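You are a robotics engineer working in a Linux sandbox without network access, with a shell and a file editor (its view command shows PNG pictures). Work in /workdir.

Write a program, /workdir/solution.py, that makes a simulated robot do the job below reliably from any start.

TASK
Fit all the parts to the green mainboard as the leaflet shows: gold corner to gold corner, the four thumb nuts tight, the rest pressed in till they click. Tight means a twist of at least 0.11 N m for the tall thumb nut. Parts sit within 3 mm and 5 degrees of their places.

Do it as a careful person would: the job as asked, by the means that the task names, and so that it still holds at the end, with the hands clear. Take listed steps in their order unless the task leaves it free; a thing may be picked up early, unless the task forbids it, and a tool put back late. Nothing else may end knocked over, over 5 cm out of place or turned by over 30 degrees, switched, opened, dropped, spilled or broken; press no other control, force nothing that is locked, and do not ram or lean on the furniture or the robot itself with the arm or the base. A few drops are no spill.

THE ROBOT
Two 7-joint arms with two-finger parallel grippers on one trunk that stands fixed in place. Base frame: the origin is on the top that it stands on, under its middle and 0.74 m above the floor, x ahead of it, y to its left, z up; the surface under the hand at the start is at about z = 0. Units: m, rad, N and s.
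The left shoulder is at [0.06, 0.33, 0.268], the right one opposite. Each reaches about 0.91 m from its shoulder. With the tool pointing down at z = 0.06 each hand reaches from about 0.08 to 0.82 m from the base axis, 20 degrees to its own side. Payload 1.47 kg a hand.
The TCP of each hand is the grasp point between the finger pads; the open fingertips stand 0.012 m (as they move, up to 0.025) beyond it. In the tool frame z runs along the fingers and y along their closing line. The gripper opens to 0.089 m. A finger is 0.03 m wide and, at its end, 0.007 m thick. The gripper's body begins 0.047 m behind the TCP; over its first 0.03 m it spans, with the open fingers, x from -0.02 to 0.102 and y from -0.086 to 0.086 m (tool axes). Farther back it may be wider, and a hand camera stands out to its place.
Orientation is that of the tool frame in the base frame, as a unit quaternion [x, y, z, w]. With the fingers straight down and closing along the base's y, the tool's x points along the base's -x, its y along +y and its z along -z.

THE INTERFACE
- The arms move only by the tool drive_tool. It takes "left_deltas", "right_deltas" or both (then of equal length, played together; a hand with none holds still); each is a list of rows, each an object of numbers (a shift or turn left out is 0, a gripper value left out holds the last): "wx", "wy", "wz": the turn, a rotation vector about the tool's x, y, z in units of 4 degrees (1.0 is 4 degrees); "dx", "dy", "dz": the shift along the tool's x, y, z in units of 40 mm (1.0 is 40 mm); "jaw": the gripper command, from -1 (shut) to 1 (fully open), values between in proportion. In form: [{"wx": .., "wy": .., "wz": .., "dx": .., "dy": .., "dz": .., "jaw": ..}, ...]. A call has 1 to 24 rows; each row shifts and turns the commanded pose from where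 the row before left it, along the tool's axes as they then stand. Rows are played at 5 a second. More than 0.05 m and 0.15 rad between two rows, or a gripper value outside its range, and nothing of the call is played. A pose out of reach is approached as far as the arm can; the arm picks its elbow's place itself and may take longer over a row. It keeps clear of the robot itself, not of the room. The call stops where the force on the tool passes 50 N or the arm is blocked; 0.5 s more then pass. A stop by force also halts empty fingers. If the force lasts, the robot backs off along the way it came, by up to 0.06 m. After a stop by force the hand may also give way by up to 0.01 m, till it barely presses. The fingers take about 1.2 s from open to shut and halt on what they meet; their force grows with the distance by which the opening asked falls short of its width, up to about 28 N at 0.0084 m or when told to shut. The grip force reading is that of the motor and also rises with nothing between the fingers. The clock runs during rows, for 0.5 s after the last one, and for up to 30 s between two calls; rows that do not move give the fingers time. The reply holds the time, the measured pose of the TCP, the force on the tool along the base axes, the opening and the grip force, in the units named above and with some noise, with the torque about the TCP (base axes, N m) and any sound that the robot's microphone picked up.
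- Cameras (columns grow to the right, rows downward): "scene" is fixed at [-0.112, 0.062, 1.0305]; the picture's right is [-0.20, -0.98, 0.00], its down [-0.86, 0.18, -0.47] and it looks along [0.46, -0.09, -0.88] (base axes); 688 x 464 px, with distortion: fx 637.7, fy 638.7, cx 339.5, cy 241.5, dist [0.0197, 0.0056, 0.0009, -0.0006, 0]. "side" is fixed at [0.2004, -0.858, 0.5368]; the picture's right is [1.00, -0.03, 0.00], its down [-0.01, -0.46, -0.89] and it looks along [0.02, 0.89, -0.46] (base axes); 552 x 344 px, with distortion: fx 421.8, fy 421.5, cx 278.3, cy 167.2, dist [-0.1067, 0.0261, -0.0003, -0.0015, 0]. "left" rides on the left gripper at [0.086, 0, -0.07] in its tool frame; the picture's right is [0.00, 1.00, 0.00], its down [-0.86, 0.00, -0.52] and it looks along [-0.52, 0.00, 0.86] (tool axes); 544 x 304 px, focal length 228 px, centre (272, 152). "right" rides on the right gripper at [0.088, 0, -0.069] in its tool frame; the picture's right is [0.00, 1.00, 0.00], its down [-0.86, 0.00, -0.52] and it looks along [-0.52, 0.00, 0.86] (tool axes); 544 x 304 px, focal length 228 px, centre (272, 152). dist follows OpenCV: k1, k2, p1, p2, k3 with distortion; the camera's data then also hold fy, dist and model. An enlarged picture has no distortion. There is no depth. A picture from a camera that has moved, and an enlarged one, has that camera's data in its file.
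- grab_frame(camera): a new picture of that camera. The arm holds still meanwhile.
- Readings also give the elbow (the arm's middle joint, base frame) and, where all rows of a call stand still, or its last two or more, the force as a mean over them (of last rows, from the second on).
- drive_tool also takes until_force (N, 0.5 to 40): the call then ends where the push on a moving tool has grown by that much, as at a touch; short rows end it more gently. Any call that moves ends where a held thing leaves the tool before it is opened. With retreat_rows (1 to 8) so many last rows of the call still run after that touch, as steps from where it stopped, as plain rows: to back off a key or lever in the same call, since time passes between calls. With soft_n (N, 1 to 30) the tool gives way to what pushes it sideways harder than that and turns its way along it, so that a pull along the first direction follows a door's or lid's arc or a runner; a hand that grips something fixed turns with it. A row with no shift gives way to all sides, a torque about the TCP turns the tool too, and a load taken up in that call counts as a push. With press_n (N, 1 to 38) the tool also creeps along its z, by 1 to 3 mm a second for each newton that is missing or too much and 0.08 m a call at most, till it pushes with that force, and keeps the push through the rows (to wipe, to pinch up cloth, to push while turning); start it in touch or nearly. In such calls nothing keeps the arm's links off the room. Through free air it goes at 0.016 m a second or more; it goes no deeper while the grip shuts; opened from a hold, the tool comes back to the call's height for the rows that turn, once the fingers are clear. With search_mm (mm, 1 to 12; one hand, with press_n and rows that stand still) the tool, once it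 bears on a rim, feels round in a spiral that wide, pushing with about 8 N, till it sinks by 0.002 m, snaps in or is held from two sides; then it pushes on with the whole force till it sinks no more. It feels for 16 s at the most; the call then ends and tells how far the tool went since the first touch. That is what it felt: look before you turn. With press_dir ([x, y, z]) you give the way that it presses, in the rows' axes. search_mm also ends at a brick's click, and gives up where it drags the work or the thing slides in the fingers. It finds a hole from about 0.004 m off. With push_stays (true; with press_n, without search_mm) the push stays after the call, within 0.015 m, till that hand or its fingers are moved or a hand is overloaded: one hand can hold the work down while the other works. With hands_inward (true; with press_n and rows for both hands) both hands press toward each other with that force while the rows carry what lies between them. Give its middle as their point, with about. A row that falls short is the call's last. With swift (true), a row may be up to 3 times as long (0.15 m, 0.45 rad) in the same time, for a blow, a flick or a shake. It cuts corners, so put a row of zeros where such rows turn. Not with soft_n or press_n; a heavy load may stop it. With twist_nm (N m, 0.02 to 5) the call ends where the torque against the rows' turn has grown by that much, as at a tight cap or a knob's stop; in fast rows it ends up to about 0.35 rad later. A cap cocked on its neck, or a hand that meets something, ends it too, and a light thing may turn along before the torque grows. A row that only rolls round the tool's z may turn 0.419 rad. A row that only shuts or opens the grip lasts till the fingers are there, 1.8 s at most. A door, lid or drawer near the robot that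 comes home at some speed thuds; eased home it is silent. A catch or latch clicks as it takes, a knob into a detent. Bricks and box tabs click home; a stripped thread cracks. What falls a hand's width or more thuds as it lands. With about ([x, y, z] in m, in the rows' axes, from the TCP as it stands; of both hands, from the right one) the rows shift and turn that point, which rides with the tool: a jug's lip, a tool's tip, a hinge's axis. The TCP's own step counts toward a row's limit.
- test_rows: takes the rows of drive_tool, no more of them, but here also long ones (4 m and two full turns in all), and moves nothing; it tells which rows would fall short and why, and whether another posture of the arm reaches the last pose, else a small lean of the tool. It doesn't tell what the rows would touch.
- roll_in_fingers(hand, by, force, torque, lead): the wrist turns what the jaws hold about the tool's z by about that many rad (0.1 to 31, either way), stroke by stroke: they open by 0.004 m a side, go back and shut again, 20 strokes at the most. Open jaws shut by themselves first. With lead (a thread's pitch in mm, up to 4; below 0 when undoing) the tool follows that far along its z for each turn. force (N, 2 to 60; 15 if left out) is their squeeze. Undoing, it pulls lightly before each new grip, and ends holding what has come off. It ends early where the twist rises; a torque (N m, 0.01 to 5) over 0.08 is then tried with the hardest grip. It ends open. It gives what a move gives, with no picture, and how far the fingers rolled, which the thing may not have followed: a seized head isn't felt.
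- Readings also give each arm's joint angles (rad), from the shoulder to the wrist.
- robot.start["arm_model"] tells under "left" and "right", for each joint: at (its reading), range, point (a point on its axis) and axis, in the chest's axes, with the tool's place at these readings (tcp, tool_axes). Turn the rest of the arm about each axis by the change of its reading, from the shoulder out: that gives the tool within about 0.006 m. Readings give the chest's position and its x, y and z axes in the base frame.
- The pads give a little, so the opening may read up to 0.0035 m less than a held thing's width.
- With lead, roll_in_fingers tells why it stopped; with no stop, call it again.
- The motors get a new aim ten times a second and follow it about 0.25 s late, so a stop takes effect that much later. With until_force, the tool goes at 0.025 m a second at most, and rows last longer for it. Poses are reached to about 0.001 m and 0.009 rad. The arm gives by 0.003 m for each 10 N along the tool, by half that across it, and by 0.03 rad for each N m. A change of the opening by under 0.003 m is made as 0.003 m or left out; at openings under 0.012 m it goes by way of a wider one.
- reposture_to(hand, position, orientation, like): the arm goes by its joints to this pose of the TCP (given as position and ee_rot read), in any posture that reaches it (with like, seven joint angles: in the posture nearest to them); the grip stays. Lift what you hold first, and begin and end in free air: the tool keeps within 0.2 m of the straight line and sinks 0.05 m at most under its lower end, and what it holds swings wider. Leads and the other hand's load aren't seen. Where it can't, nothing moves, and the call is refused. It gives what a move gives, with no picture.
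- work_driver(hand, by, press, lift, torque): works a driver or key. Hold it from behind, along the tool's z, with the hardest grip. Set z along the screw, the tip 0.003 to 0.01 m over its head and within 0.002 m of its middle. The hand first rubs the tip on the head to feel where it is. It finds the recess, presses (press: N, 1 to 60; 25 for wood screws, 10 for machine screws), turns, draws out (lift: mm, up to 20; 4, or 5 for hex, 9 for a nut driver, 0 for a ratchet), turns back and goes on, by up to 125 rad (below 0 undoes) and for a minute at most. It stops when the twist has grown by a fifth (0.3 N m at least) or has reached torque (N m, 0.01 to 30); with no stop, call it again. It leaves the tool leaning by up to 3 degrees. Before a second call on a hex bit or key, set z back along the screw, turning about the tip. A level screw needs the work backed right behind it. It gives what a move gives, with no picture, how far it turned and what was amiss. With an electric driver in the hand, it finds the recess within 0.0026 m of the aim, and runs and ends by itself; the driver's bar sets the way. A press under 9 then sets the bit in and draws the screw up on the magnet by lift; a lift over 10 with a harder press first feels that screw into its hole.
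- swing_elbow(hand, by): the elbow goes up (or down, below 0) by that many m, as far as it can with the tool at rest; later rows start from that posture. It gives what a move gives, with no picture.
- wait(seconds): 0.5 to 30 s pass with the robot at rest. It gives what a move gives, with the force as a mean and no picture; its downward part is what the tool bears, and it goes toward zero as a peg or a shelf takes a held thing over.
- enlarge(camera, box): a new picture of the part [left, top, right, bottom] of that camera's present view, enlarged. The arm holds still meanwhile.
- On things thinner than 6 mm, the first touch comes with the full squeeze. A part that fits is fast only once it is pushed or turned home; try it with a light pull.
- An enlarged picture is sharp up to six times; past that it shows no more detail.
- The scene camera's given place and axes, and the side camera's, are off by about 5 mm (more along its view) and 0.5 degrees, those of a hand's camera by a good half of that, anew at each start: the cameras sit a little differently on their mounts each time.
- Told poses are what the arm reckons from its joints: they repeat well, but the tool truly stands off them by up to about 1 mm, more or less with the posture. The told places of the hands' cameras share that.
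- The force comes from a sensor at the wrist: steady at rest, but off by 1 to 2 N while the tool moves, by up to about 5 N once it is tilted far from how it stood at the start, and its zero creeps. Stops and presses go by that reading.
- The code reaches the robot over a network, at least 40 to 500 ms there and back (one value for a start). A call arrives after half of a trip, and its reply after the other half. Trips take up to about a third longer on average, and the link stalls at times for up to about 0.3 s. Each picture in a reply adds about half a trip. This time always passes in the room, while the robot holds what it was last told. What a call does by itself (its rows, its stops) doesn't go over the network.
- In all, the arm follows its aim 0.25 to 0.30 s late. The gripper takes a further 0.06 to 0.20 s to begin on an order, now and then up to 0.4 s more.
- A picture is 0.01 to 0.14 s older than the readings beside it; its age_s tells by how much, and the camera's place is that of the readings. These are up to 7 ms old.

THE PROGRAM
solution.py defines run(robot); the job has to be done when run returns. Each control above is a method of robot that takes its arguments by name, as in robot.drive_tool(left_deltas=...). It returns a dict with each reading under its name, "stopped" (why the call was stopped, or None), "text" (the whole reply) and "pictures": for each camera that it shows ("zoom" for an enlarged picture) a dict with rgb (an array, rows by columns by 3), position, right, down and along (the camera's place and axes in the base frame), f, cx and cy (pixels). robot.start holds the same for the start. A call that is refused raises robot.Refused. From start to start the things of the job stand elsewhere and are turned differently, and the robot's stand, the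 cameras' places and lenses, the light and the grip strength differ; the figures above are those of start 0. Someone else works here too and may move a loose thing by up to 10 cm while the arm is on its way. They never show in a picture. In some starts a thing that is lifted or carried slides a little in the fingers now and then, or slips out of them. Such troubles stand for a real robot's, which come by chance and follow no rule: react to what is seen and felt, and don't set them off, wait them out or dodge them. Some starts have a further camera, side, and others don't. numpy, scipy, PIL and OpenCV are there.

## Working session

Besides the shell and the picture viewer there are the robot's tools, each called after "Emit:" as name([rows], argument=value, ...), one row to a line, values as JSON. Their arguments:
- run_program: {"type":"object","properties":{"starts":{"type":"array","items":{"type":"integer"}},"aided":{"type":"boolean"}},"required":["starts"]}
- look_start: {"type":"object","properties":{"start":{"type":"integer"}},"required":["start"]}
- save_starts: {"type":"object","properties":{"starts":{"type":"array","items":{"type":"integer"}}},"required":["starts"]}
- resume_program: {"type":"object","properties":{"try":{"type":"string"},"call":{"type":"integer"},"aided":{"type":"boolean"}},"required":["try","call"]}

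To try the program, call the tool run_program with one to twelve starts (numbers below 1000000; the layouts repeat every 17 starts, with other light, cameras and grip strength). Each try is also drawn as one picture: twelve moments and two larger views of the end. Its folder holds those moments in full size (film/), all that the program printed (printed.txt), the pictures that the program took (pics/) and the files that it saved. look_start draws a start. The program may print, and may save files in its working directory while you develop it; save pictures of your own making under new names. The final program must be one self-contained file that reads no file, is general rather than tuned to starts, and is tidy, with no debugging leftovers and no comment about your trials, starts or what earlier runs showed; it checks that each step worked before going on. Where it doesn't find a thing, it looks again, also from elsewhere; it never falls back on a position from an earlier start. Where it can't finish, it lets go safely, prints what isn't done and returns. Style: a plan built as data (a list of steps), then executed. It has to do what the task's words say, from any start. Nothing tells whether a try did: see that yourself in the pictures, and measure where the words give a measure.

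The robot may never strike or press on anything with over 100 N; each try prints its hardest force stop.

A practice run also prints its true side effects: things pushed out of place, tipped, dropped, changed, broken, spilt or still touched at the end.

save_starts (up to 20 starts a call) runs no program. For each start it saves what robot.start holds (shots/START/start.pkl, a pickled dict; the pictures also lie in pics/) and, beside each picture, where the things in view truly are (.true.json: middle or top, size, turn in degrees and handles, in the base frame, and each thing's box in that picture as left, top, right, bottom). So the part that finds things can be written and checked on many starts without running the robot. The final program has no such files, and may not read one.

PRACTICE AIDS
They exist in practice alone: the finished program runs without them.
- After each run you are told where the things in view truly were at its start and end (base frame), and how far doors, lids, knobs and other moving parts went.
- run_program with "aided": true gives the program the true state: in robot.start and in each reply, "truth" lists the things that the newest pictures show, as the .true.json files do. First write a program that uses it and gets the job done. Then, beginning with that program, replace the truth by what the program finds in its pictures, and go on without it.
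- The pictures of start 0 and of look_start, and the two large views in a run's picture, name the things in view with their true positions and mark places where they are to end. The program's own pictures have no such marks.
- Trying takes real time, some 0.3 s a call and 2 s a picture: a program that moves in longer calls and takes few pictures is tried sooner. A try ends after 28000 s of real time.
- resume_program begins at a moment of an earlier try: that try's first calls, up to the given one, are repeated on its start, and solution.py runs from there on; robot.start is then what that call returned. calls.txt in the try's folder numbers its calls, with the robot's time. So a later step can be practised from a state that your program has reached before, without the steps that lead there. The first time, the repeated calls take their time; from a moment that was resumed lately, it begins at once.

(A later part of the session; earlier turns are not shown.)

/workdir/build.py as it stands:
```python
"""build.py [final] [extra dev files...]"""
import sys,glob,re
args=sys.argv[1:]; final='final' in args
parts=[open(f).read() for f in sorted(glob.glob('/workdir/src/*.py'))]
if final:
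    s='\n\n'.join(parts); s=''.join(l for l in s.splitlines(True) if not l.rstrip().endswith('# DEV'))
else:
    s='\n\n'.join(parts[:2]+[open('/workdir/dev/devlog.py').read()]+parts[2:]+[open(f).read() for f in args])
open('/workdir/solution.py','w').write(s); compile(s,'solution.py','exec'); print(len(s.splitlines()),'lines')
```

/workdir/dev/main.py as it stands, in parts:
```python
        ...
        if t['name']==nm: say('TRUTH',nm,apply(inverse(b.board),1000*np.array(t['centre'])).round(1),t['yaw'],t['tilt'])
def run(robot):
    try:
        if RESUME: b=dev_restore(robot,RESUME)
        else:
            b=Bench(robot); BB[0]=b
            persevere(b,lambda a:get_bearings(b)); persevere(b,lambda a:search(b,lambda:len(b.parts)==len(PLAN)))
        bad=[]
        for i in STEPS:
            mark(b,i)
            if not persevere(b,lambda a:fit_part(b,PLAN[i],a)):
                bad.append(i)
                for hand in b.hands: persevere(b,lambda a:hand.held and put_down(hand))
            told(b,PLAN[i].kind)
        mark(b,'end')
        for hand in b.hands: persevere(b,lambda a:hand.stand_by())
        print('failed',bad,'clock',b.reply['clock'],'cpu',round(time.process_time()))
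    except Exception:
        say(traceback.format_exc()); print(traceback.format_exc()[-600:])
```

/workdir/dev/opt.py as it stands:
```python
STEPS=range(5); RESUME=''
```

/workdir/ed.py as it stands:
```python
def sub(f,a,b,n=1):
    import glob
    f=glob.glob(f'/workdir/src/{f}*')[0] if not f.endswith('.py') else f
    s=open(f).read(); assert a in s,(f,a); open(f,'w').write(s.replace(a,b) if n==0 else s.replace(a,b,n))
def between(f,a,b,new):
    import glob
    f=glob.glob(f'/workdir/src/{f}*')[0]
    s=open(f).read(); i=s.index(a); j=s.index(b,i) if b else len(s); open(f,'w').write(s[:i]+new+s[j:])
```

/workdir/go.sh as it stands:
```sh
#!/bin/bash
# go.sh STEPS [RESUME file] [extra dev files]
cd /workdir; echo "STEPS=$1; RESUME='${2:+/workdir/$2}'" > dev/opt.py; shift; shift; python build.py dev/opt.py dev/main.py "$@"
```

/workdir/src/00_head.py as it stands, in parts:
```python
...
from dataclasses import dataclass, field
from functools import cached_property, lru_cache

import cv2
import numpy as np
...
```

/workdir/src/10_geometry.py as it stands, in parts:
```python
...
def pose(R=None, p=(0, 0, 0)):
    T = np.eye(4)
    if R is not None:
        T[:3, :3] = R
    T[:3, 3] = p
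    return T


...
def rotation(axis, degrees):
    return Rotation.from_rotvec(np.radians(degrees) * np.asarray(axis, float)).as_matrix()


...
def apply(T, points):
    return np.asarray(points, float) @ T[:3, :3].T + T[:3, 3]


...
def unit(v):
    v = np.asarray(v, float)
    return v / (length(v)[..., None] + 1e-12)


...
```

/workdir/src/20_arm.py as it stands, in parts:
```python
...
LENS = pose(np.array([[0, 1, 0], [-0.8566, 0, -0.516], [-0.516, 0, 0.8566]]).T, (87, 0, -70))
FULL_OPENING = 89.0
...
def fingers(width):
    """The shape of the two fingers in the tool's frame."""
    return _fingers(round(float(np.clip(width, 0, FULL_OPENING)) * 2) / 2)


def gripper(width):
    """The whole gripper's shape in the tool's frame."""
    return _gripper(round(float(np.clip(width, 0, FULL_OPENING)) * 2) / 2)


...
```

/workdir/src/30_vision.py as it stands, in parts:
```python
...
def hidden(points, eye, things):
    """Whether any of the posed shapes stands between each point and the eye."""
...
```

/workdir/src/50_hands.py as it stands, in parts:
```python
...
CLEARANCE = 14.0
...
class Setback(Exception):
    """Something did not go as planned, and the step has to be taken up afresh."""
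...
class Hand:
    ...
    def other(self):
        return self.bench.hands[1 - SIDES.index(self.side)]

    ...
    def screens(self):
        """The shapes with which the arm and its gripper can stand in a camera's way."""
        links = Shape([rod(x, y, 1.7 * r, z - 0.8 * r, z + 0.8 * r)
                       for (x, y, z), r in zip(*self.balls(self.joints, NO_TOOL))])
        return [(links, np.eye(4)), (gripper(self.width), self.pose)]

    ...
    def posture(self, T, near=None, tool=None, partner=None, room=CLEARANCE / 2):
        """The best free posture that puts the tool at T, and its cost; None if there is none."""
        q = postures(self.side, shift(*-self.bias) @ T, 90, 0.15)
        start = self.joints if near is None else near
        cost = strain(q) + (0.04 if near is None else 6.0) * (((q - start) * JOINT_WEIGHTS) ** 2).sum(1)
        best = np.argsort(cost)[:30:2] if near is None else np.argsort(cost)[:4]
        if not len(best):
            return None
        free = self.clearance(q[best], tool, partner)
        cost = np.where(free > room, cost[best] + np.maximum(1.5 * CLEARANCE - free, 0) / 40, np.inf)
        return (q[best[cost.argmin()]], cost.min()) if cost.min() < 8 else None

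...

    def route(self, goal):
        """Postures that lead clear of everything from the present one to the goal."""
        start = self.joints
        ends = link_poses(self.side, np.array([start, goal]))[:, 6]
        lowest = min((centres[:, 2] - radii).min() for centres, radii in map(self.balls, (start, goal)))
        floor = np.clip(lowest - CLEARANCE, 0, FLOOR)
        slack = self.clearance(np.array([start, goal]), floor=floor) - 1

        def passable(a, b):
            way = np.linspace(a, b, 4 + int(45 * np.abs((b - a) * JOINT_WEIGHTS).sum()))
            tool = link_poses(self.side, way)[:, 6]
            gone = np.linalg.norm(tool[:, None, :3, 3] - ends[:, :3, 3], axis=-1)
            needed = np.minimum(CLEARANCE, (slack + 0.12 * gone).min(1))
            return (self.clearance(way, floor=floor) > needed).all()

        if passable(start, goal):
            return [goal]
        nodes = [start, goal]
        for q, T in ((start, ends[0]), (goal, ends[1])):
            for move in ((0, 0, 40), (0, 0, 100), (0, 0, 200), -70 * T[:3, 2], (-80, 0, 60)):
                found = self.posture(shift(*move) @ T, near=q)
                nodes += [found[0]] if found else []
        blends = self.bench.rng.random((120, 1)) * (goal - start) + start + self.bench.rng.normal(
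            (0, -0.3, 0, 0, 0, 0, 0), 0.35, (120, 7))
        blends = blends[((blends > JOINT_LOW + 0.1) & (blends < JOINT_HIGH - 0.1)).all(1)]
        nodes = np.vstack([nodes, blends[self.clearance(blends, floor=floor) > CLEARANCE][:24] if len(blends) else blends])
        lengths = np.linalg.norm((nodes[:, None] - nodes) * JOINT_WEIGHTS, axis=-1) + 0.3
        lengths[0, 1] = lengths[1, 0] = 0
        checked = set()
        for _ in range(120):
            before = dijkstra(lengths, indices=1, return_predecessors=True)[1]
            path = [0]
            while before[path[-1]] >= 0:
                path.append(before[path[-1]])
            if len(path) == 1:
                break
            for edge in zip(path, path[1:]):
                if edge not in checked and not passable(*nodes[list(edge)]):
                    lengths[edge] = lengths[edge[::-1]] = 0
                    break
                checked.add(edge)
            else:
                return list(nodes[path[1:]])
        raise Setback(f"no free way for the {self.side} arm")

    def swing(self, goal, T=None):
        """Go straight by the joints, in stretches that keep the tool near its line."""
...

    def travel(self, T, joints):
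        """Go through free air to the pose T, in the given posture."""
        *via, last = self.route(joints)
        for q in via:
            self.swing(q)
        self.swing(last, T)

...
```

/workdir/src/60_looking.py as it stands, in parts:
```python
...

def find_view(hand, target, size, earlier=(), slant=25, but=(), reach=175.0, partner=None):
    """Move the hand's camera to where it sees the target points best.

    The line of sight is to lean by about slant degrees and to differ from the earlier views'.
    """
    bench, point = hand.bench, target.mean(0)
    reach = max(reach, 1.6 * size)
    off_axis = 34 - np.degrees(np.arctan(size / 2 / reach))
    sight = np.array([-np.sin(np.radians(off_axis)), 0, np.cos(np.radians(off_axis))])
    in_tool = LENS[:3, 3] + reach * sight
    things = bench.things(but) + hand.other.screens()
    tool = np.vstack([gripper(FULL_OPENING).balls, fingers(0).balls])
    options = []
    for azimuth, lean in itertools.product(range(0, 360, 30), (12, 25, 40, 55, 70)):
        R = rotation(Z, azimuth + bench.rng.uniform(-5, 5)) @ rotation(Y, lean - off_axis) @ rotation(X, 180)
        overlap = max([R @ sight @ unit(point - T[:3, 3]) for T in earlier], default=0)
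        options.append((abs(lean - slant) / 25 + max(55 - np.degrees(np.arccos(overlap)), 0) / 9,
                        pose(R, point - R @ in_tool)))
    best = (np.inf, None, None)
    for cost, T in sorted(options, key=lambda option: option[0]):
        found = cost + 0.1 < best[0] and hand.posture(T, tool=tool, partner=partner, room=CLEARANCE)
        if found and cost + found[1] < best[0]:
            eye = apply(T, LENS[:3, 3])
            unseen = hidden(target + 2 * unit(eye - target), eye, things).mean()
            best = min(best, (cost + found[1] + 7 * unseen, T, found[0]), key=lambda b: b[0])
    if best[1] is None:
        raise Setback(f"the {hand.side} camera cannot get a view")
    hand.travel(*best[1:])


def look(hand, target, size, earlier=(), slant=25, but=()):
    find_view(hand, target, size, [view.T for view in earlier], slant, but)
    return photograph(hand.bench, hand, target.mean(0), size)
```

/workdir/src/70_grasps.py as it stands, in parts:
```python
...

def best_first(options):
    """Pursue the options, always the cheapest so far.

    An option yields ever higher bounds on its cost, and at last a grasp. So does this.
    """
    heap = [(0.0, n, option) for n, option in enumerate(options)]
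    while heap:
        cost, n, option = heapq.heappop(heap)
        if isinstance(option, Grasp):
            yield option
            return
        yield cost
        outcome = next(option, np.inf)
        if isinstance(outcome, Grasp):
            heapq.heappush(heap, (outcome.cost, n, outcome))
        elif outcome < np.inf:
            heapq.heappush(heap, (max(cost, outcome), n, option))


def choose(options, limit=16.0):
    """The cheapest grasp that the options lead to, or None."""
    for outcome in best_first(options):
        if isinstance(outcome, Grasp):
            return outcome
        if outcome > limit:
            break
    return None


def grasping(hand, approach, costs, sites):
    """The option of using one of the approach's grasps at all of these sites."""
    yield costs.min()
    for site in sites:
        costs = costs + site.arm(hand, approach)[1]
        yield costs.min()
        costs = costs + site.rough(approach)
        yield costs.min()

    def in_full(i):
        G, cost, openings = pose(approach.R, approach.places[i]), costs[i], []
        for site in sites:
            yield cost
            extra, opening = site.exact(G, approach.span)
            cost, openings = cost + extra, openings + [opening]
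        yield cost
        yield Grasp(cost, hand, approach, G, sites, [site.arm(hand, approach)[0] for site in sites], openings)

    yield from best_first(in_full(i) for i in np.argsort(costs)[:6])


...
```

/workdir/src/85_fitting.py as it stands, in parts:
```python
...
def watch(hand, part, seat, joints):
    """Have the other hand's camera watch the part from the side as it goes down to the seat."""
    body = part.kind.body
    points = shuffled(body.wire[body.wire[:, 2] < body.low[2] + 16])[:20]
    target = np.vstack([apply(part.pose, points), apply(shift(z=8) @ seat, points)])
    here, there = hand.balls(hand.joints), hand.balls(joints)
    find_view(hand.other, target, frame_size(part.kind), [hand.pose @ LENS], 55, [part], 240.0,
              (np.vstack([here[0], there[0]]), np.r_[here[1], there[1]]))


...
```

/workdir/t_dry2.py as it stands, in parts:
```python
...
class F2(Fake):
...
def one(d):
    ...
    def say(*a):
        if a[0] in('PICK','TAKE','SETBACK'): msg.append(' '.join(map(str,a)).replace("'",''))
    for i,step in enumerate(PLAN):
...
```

```bash
cd /workdir; cat > /tmp/e.py <<'E'
from ed import *
between('70','def best_first(options):','def grasping(','')
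open('src/10_geometry.py','a').write('''

def best_first(options):
    """Pursue the options, always the cheapest so far.

    An option yields ever higher bounds on its cost, and at last a result that has a cost.
    So does this.
    """
    heap = [(0.0, n, option) for n, option in enumerate(options)]
    while heap:
        cost, n, option = heapq.heappop(heap)
        if hasattr(option, "cost"):
            yield option
            return
        yield cost
        outcome = next(option, np.inf)
        if hasattr(outcome, "cost"):
            heapq.heappush(heap, (outcome.cost, n, outcome))
        elif outcome < np.inf:
            heapq.heappush(heap, (max(cost, outcome), n, option))


def choose(options, limit=16.0):
    """The cheapest result that the options lead to, or None."""
    for outcome in best_first(options):
        if hasattr(outcome, "cost"):
            return outcome
        if outcome > limit:
            break
    return None
''')
sub('50','''    def route(self, goal):
        """Postures that lead clear of everything from the present one to the goal."""''','''    def route(self, goal, effort=120):
        """Postures that lead clear of everything from the present one to the goal, or None."""''')
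sub('50','''            return [goal]
        nodes = [start, goal]''','''            return [goal]
        if not effort:
            return None
        nodes = [start, goal]''')
sub('50','for _ in range(120):','for _ in range(effort):')
sub('50','''        raise Setback(f"no free way for the {self.side} arm")
''','''        return None
''')
sub('50','''    def travel(self, T, joints):
        """Go through free air to the pose T, in the given posture."""
        *via, last = self.route(joints)
        for q in via:
            self.swing(q)
        self.swing(last, T)''','''    def travel(self, T, joints, route=None):
        """Go through free air to the pose T, in the given posture."""
        route = route or self.route(joints)
        if route is None:
            raise Setback(f"no free way for the {self.side} arm")
        for q in route[:-1]:
            self.swing(q)
        self.swing(route[-1], T)''')
between('60','    options = []\n','def look(','''
    def viewing(azimuth, lean):
        R = rotation(Z, azimuth) @ rotation(Y, lean - off_axis) @ rotation(X, 180)
        T = pose(R, point - R @ in_tool)
        overlap = max([R @ sight @ unit(point - E[:3, 3]) for E in earlier], default=0)
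        cost = abs(lean - slant) / 25 + max(55 - np.degrees(np.arccos(overlap)), 0) / 9
        yield cost
        found = hand.posture(T, tool=tool, partner=partner, room=CLEARANCE)
        if found:
            eye = apply(T, LENS[:3, 3])
            cost += found[1] + 7 * hidden(target + 2 * unit(eye - target), eye, things).mean()
            for effort, extra in ((0, 0.0), (40, 1.0)):
                yield cost + extra
                route = hand.route(found[0], effort)
                if route:
                    yield SimpleNamespace(cost=cost + extra, T=T, route=route)

    best = choose((viewing(azimuth + bench.rng.uniform(-5, 5), lean)
                   for azimuth in range(0, 360, 30) for lean in (12, 25, 40, 55, 70)), 25)
    if best is None:
        raise Setback(f"the {hand.side} camera cannot get a view")
    say('VIEW', hand.side, f'{best.cost:.1f}', len(best.route))  # DEV
    hand.travel(best.T, best.route[-1], best.route)


''')
sub('00','from functools import cached_property, lru_cache\n','from functools import cached_property, lru_cache\nfrom types import SimpleNamespace\n')
E
PYTHONPATH=. python /tmp/e.py; sed -i "s/if a\[0\] in('PICK','TAKE','SETBACK')/if a[0] in('PICK','TAKE','SETBACK') or a[0]=='VIEW' and float(a[2])>5/" t_dry2.py; time ALL=1 timeout 550 python t_dry2.py 'runs/014*4[57]' 0 1 2 3 4 8 12 13 16
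```

```text
11 0 proces ok cpu5 sim39 PICK left c2.8 [Site, Site] tilt 14/15 38.0 [45.0, 47.0] [ 0.  -7.6  3.5] | SETBACK the right camera cannot get a view 0 | VIEW right 6.0 3
11 1 blue h ok cpu1 sim55 PICK right c0.8 [Site, Site] tilt 6/0 40.0 [52.0, 49.0] [0.  0.  7.6]
11 2 narrow ok cpu2 sim77 PICK left c4.5 [Site, Sharing] tilt 1/90 58.0 [70.0, 68.0] [ 0.  -3.6  4.4] | TAKE c0.6 tilt 0 12.0 [0.  0.  8.8]
11 3 copper ok cpu1 sim34 PICK right c0.8 [Site, Site] tilt 0/0 50.0 [62.0, 59.0] [ 0.   0.  11.4]
11 4 thumb  ok cpu6 sim188 PICK right c3.4 [Site, Site] tilt 52/30 20.0 [32.0, 29.0] [ 6. -0. 28.] | SETBACK the left camera cannot get a view 0 | SETBACK the left camera cannot get a view 0 | PICK right c0.6 [Site, Site] tilt 0/0 20.0 [32.0, 29.0] [ 0.  0. 28.]
11 8 memory ok cpu1 sim49 PICK right c0.9 [Site, Site] tilt 1/0 6.8 [18.8, 15.8] [ 0.  0. 17.]
11 12 securi ok cpu15 sim106 PICK left c5.9 [Site, Sharing] tilt 2/90 18.7 [25.7, 28.7] [0.  0.  2.2] | TAKE c0.8 tilt 0 9.6 [ 0.   0.  21.4] | SETBACK the left camera cannot get a view 0 | SETBACK the left camera cannot get a view 0 | PICK right c1.1 [Site, Site] tilt 0/0 9.6 [21.6, 18.6] [ 0.   0.  16.6]
11 13 licenc ok cpu5 sim55 PICK right c0.6 [Site, Site] tilt 1/0 9.0 [21.0, 18.0] [ 0.   0.  31.8]
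11 16 graphi ok cpu4 sim84 PICK left c5.2 [Site, Sharing] tilt 11/90 62.0 [74.0, 72.0] [36. -5. 31.] | TAKE c1.0 tilt 0 15.0 [ 1.5  0.  48.8]
11 sim 686 calls 349
13 0 proces ok cpu5 sim38 PICK left c2.8 [Site, Site] tilt 13/15 38.0 [45.0, 47.0] [ 0.  -7.6  3.5] | SETBACK the right camera cannot get a view 0 | VIEW right 6.2 3
13 1 blue h ok cpu2 sim55 PICK left c0.8 [Site, Site] tilt 0/0 40.0 [52.0, 49.0] [0.  0.  7.6]
13 2 narrow ok cpu1 sim42 PICK right c0.6 [Site, Site] tilt 2/0 12.0 [24.0, 21.0] [0.  0.  8.8]
13 3 copper ok cpu2 sim48 PICK left c1.5 [Site, Site] tilt 15/15 50.0 [62.0, 59.0] [ 0.   6.  15.8]
13 4 thumb  ok cpu14 sim184 PICK left c4.4 [Site, Sharing] tilt 2/90 11.0 [23.0, 21.0] [-4.67  4.67  8.4 ] | TAKE c0.6 tilt 0 20.0 [ 0.  0. 28.]
13 8 memory ok cpu2 sim48 PICK right c1.0 [Site, Site] tilt 0/0 6.8 [18.8, 15.8] [ 0.  0. 17.]
13 12 securi ok cpu38 sim232 PICK right c8.6 [Site] tilt 2/90 18.7 [25.7] [ 0.  -2.  28.6] | SETBACK the security module has been put down, to be taken anew 0 | PICK right c4.9 [Site, Sharing] tilt 2/90 18.7 [30.7, 28.7] [ 0.  -4.   2.2] | TAKE c0.7 tilt 0 9.6 [ 0.   0.  21.4] | SETBACK the right camera cannot get a view 0 | PICK left c0.8 [Site, Site] tilt 0/0 9.6 [21.6, 18.6] [ 0.   0.  16.6] | SETBACK the right camera cannot get a view 0 | SE
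13 13 licenc ok cpu12 sim78 PICK right c0.6 [Site, Site] tilt 1/0 9.0 [21.0, 18.0] [ 0.   0.  31.8] | SETBACK the left camera cannot get a view 0 | SETBACK the left camera cannot get a view 0 | PICK right c0.7 [Site, Site] tilt 0/0 9.0 [21.0, 18.0] [ 0.   0.  31.8] | SETBACK the left camera cannot get a view 0 | SETBACK the left camera cannot get a view 0
13 16 graphi ok cpu3 sim74 PICK left c6.8 [Site, Sharing] tilt 16/90 62.0 [74.0, 72.0] [42. -2. 31.] | TAKE c1.0 tilt 0 15.0 [ 1.5  0.  48.8]
13 sim 799 calls 427
real	1m19.636s
user	1m56.771s
sys	0m1.806s
```

```bash
cd /workdir; cat > /tmp/e.py <<'E'
from ed import *
between('60','def find_view(','def look(','''def find_view(hand, target, size, earlier=(), slant=25, but=(), reach=175.0, partner=None):
    """Move the hand's camera to where it sees the target points best.

    The line of sight is to lean by about slant degrees and to differ from the earlier views'.
    """
    bench, point = hand.bench, target.mean(0)
    things = bench.things(but) + hand.other.screens()
    tool = np.vstack([gripper(FULL_OPENING).balls, fingers(0).balls])

    def viewing(azimuth, lean, stretch):
        far = max(reach, 1.6 * size) * stretch
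        off_axis = 34 - np.degrees(np.arctan(size / 2 / far))
        sight = rotation(Y, -off_axis) @ Z
        R = rotation(Z, azimuth) @ rotation(Y, lean - off_axis) @ rotation(X, 180)
        T = pose(R, point - R @ (LENS[:3, 3] + far * sight))
        overlap = max([R @ sight @ unit(point - E[:3, 3]) for E in earlier], default=0)
        cost = abs(lean - slant) / 25 + max(55 - np.degrees(np.arccos(overlap)), 0) / 9 + stretch
        yield cost
        found = hand.posture(T, tool=tool, partner=partner, room=CLEARANCE)
        if found:
            eye = apply(T, LENS[:3, 3])
            cost += found[1] + 7 * hidden(target + 2 * unit(eye - target), eye, things).mean()
            for effort, extra in ((0, 0.0), (40, 1.0)):
                yield cost + extra
                route = hand.route(found[0], effort)
                if route:
                    yield SimpleNamespace(cost=cost + extra, T=T, route=route)

    best = choose((viewing(azimuth + bench.rng.uniform(-5, 5), lean, stretch)
                   for azimuth in range(0, 360, 30) for lean in (12, 25, 40, 55, 70)
                   for stretch in (1, 1.45)), 25)
    if best is None:
        raise Setback(f"the {hand.side} camera cannot get a view")
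    say('VIEW', hand.side, f'{best.cost:.1f}', len(best.route))  # DEV
    hand.travel(best.T, best.route[-1], best.route)


''')
sub('85','55, [part], 240.0,','55, [part], 260.0,')
E
PYTHONPATH=. python /tmp/e.py; sed -i "s/float(a\[2\])>5/float(a[2])>4.5/" t_dry2.py; time ALL=1 timeout 550 python t_dry2.py 'runs/014*4[57]' 0 1 2 3 4 8 12 13 16
```

```text
11 0 proces ok cpu3 sim39 PICK left c2.8 [Site, Site] tilt 14/15 38.0 [45.0, 47.0] [ 0.  -7.6  3.5] | VIEW right 4.9 3
11 1 blue h ok cpu2 sim50 PICK right c0.8 [Site, Site] tilt 6/0 40.0 [52.0, 49.0] [0.  0.  7.6]
11 2 narrow ok cpu2 sim78 PICK left c4.5 [Site, Sharing] tilt 1/90 58.0 [70.0, 68.0] [ 0.  -3.6  4.4] | TAKE c0.6 tilt 0 12.0 [0.  0.  8.8]
11 3 copper ok cpu1 sim34 PICK right c0.8 [Site, Site] tilt 0/0 50.0 [62.0, 59.0] [ 0.   0.  11.4]
11 4 thumb  ok cpu3 sim160 PICK right c3.4 [Site, Site] tilt 52/30 20.0 [32.0, 29.0] [ 6. -0. 28.]
11 8 memory ok cpu2 sim48 VIEW right 4.8 1 | PICK right c1.0 [Site, Site] tilt 1/0 6.8 [18.8, 15.8] [ 0.  0. 17.]
11 12 securi ok cpu7 sim78 PICK left c5.9 [Site, Sharing] tilt 2/90 18.7 [25.7, 28.7] [0.  0.  2.2] | TAKE c0.8 tilt 0 9.6 [ 0.   0.  21.4]
11 13 licenc ok cpu2 sim45 PICK right c0.6 [Site, Site] tilt 1/0 9.0 [21.0, 18.0] [ 0.   0.  31.8]
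11 16 graphi ok cpu15 sim122 PICK left c5.2 [Site, Sharing] tilt 11/90 62.0 [74.0, 72.0] [36. -5. 31.] | TAKE c1.0 tilt 0 15.0 [ 1.5  0.  48.8] | SETBACK no free way for the left arm 0 | TAKE c1.0 tilt 0 15.0 [ 1.5  0.  48.8] | SETBACK no free way for the left arm 0 | PICK left c5.4 [Site, Sharing] tilt 11/90 62.0 [74.0, 72.0] [36. -5. 31.] | TAKE c1.0 tilt 0 15.0 [ 1.5  0.  48.8]
11 sim 653 calls 335
13 0 proces ok cpu3 sim35 PICK left c2.8 [Site, Site] tilt 13/15 38.0 [45.0, 47.0] [ 0.  -7.6  3.5] | VIEW right 5.5 2
13 1 blue h ok cpu2 sim52 PICK left c0.8 [Site, Site] tilt 0/0 40.0 [52.0, 49.0] [0.  0.  7.6]
13 2 narrow ok cpu1 sim42 PICK right c0.5 [Site, Site] tilt 2/0 12.0 [24.0, 21.0] [0.  0.  8.8]
13 3 copper ok cpu2 sim46 PICK left c1.5 [Site, Site] tilt 15/15 50.0 [62.0, 59.0] [ 0.   6.  15.8]
13 4 thumb  ok cpu15 sim177 PICK left c4.5 [Site, Sharing] tilt 2/90 11.0 [23.0, 21.0] [-4.67  4.67  8.4 ] | TAKE c0.7 tilt 0 20.0 [-0.  0. 28.]
13 8 memory ok cpu2 sim48 VIEW right 4.7 1 | PICK right c1.0 [Site, Site] tilt 0/0 6.8 [18.8, 15.8] [ 0.  0. 17.]
13 12 securi ok cpu20 sim99 PICK right c8.6 [Site] tilt 2/90 18.7 [25.7] [ 0.  -2.  28.6] | SETBACK the security module has been put down, to be taken anew 0 | PICK right c5.1 [Site, Sharing] tilt 2/90 18.7 [30.7, 28.7] [ 0.  -4.   2.2] | TAKE c0.7 tilt 0 9.6 [ 0.   0.  21.4]
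13 13 licenc ok cpu2 sim41 PICK right c0.6 [Site, Site] tilt 1/0 9.0 [21.0, 18.0] [ 0.   0.  31.8]
13 16 graphi ok cpu5 sim80 SETBACK no free way for the right arm 0 | PICK left c7.3 [Site, Sharing] tilt 16/90 62.0 [74.0, 72.0] [42. -2. 31.] | TAKE c1.0 tilt 0 15.0 [ 1.5  0.  48.8]
13 sim 622 calls 325
real	0m53.608s
user	1m28.733s
sys	0m1.420s
```

```bash
cd /workdir; sed -i 's/^def run(robot):/def run(robot):\n    global ATTEMPTS; ATTEMPTS=TRIES/' dev/main.py; sed -i 's/echo "STEPS=$1;/echo "TRIES=${TRIES:-3}; STEPS=$1;/' go.sh; cat go.sh; ./go.sh 'range(5)' ''
```

```text
#!/bin/bash
# go.sh STEPS [RESUME file] [extra dev files]
cd /workdir; echo "TRIES=${TRIES:-3}; STEPS=$1; RESUME='${2:+/workdir/$2}'" > dev/opt.py; shift; shift; python build.py dev/opt.py dev/main.py "$@"
2456 lines
```

Emit:
run_program(starts=[11,13], aided=true)

```text
start 11: the program ran to its end; ended at 670 s after 276 calls; force stops 0; side effects: none; picture: runs/016_start11/film.png
truly, at the start (base frame, m): copper heat sink middle [0.265, -0.088, 0.027], turned -90.0 degrees; new processor middle [0.24, 0.399, 0.024], turned -90.0 degrees; tall thumb nut middle [0.298, -0.229, 0.01], turned -86.0 degrees; tall thumb nut middle [0.298, -0.156, 0.02], turned 155.0 degrees; tall thumb nut middle [0.134, -0.195, 0.009], turned 116.0 degrees; tall thumb nut middle [0.14, -0.013, 0.009], turned -104.0 degrees; red memory stick middle [0.272, 0.272, 0.028], turned -90.0 degrees; red memory stick middle [0.272, 0.3, 0.028], turned -90.0 degrees; red memory stick middle [0.272, 0.328, 0.028], turned -90.0 degrees; red memory stick middle [0.272, 0.356, 0.028], turned -90.0 degrees; graphics card middle [0.453, 0.413, 0.021], turned 133.0 degrees; network card middle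 [0.448, 0.294, 0.02], turned 76.0 degrees; narrow heat sink middle [0.367, -0.078, 0.016], turned 60.0 degrees; blue heat sink middle [0.441, -0.15, 0.02], turned 99.0 degrees; boot module middle [0.405, -0.064, 0.031], turned -90.0 degrees; security module middle [0.361, -0.144, 0.015], turned -136.0 degrees
truly, at the end (base frame, m): copper heat sink middle [0.28, 0.078, 0.051], turned -89.0 degrees; tall thumb nut middle [0.298, -0.229, 0.01], turned -86.0 degrees; tall thumb nut middle [0.298, -0.156, 0.02], turned 155.0 degrees; tall thumb nut middle [0.251, 0.111, 0.064], turned -135.0 degrees; tall thumb nut middle [0.14, -0.013, 0.009], turned -104.0 degrees; red memory stick middle [0.272, 0.272, 0.028], turned -90.0 degrees; red memory stick middle [0.272, 0.3, 0.028], turned -90.0 degrees; red memory stick middle [0.272, 0.328, 0.028], turned -90.0 degrees; red memory stick middle [0.272, 0.356, 0.028], turned -90.0 degrees; graphics card middle [0.454, 0.413, 0.02], turned 133.0 degrees; network card middle [0.45, 0.294, 0.019], turned 77.0 degrees; narrow heat sink middle [0.221, 0.077, 0.04], turned 90.0 degrees; blue heat sink middle [0.385, 0.16, 0.039], turned 90.0 degrees; boot module middle [0.405, -0.064, 0.031], turned -90.0 degrees; security module middle [0.361, -0.144, 0.015], turned -136.0 degrees; licence key middle [0.405, -0.152, 0.034], turned -90.0 degrees
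setback: the fingers did not get round the processor
setback: the fingers did not get round the processor
setback: no room for the right hand to come near
setback: the copper heat sink slipped out of the fingers
failed [] clock 670.1 cpu 77

start 13: the program ran to its end; ended at 610 s after 257 calls; force stops 0; side effects: none; picture: runs/016_start13/film.png
truly, at the start (base frame, m): copper heat sink middle [0.146, -0.195, 0.015], turned 110.0 degrees; new processor middle [0.24, 0.399, 0.024], turned -90.0 degrees; tall thumb nut middle [0.245, -0.242, 0.01], turned -66.0 degrees; tall thumb nut middle [0.142, -0.047, 0.009], turned 59.0 degrees; tall thumb nut middle [0.192, -0.052, 0.02], turned 94.0 degrees; tall thumb nut middle [0.272, -0.055, 0.02], turned -169.0 degrees; red memory stick middle [0.272, 0.272, 0.028], turned -90.0 degrees; red memory stick middle [0.272, 0.3, 0.028], turned -90.0 degrees; red memory stick middle [0.272, 0.328, 0.028], turned -90.0 degrees; red memory stick middle [0.272, 0.356, 0.028], turned -90.0 degrees; graphics card middle [0.451, 0.434, 0.019], turned -12.0 degrees; network card middle [0.421, 0.336, 0.042], turned -90.0 degrees; narrow heat sink middle [0.345, -0.084, 0.021], turned -90.0 degrees; blue heat sink middle [0.348, -0.18, 0.02], turned -14.0 degrees; boot module middle [0.405, -0.064, 0.031], turned -90.0 degrees; security module middle [0.432, -0.163, 0.015], turned 18.0 degrees
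truly, at the end (base frame, m): copper heat sink middle [0.278, 0.078, 0.051], turned 91.0 degrees; new processor middle [0.278, 0.079, 0.034], turned -90.0 degrees; tall thumb nut middle [0.245, -0.242, 0.01], turned -66.0 degrees; tall thumb nut middle [0.142, -0.047, 0.009], turned 59.0 degrees; tall thumb nut middle [0.249, 0.113, 0.064], turned 121.0 degrees; tall thumb nut middle [0.281, -0.109, 0.02], turned -169.0 degrees; red memory stick middle [0.272, 0.272, 0.028], turned -90.0 degrees; red memory stick middle [0.272, 0.3, 0.028], turned -90.0 degrees; red memory stick middle [0.272, 0.328, 0.028], turned -90.0 degrees; red memory stick middle [0.272, 0.356, 0.028], turned -90.0 degrees; graphics card middle [0.451, 0.435, 0.019], turned -12.0 degrees; network card middle [0.421, 0.336, 0.042], turned -90.0 degrees; narrow heat sink middle [0.219, 0.079, 0.04], turned -90.0 degrees; blue heat sink middle [0.384, 0.161, 0.039], turned -90.0 degrees; boot module middle [0.405, -0.064, 0.031], turned -90.0 degrees; security module middle [0.432, -0.163, 0.015], turned 18.0 degrees
setback: the thumb nut is no longer as it was seen
setback: no room for the left hand to come near
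failed [] clock 610.4 cpu 95
```

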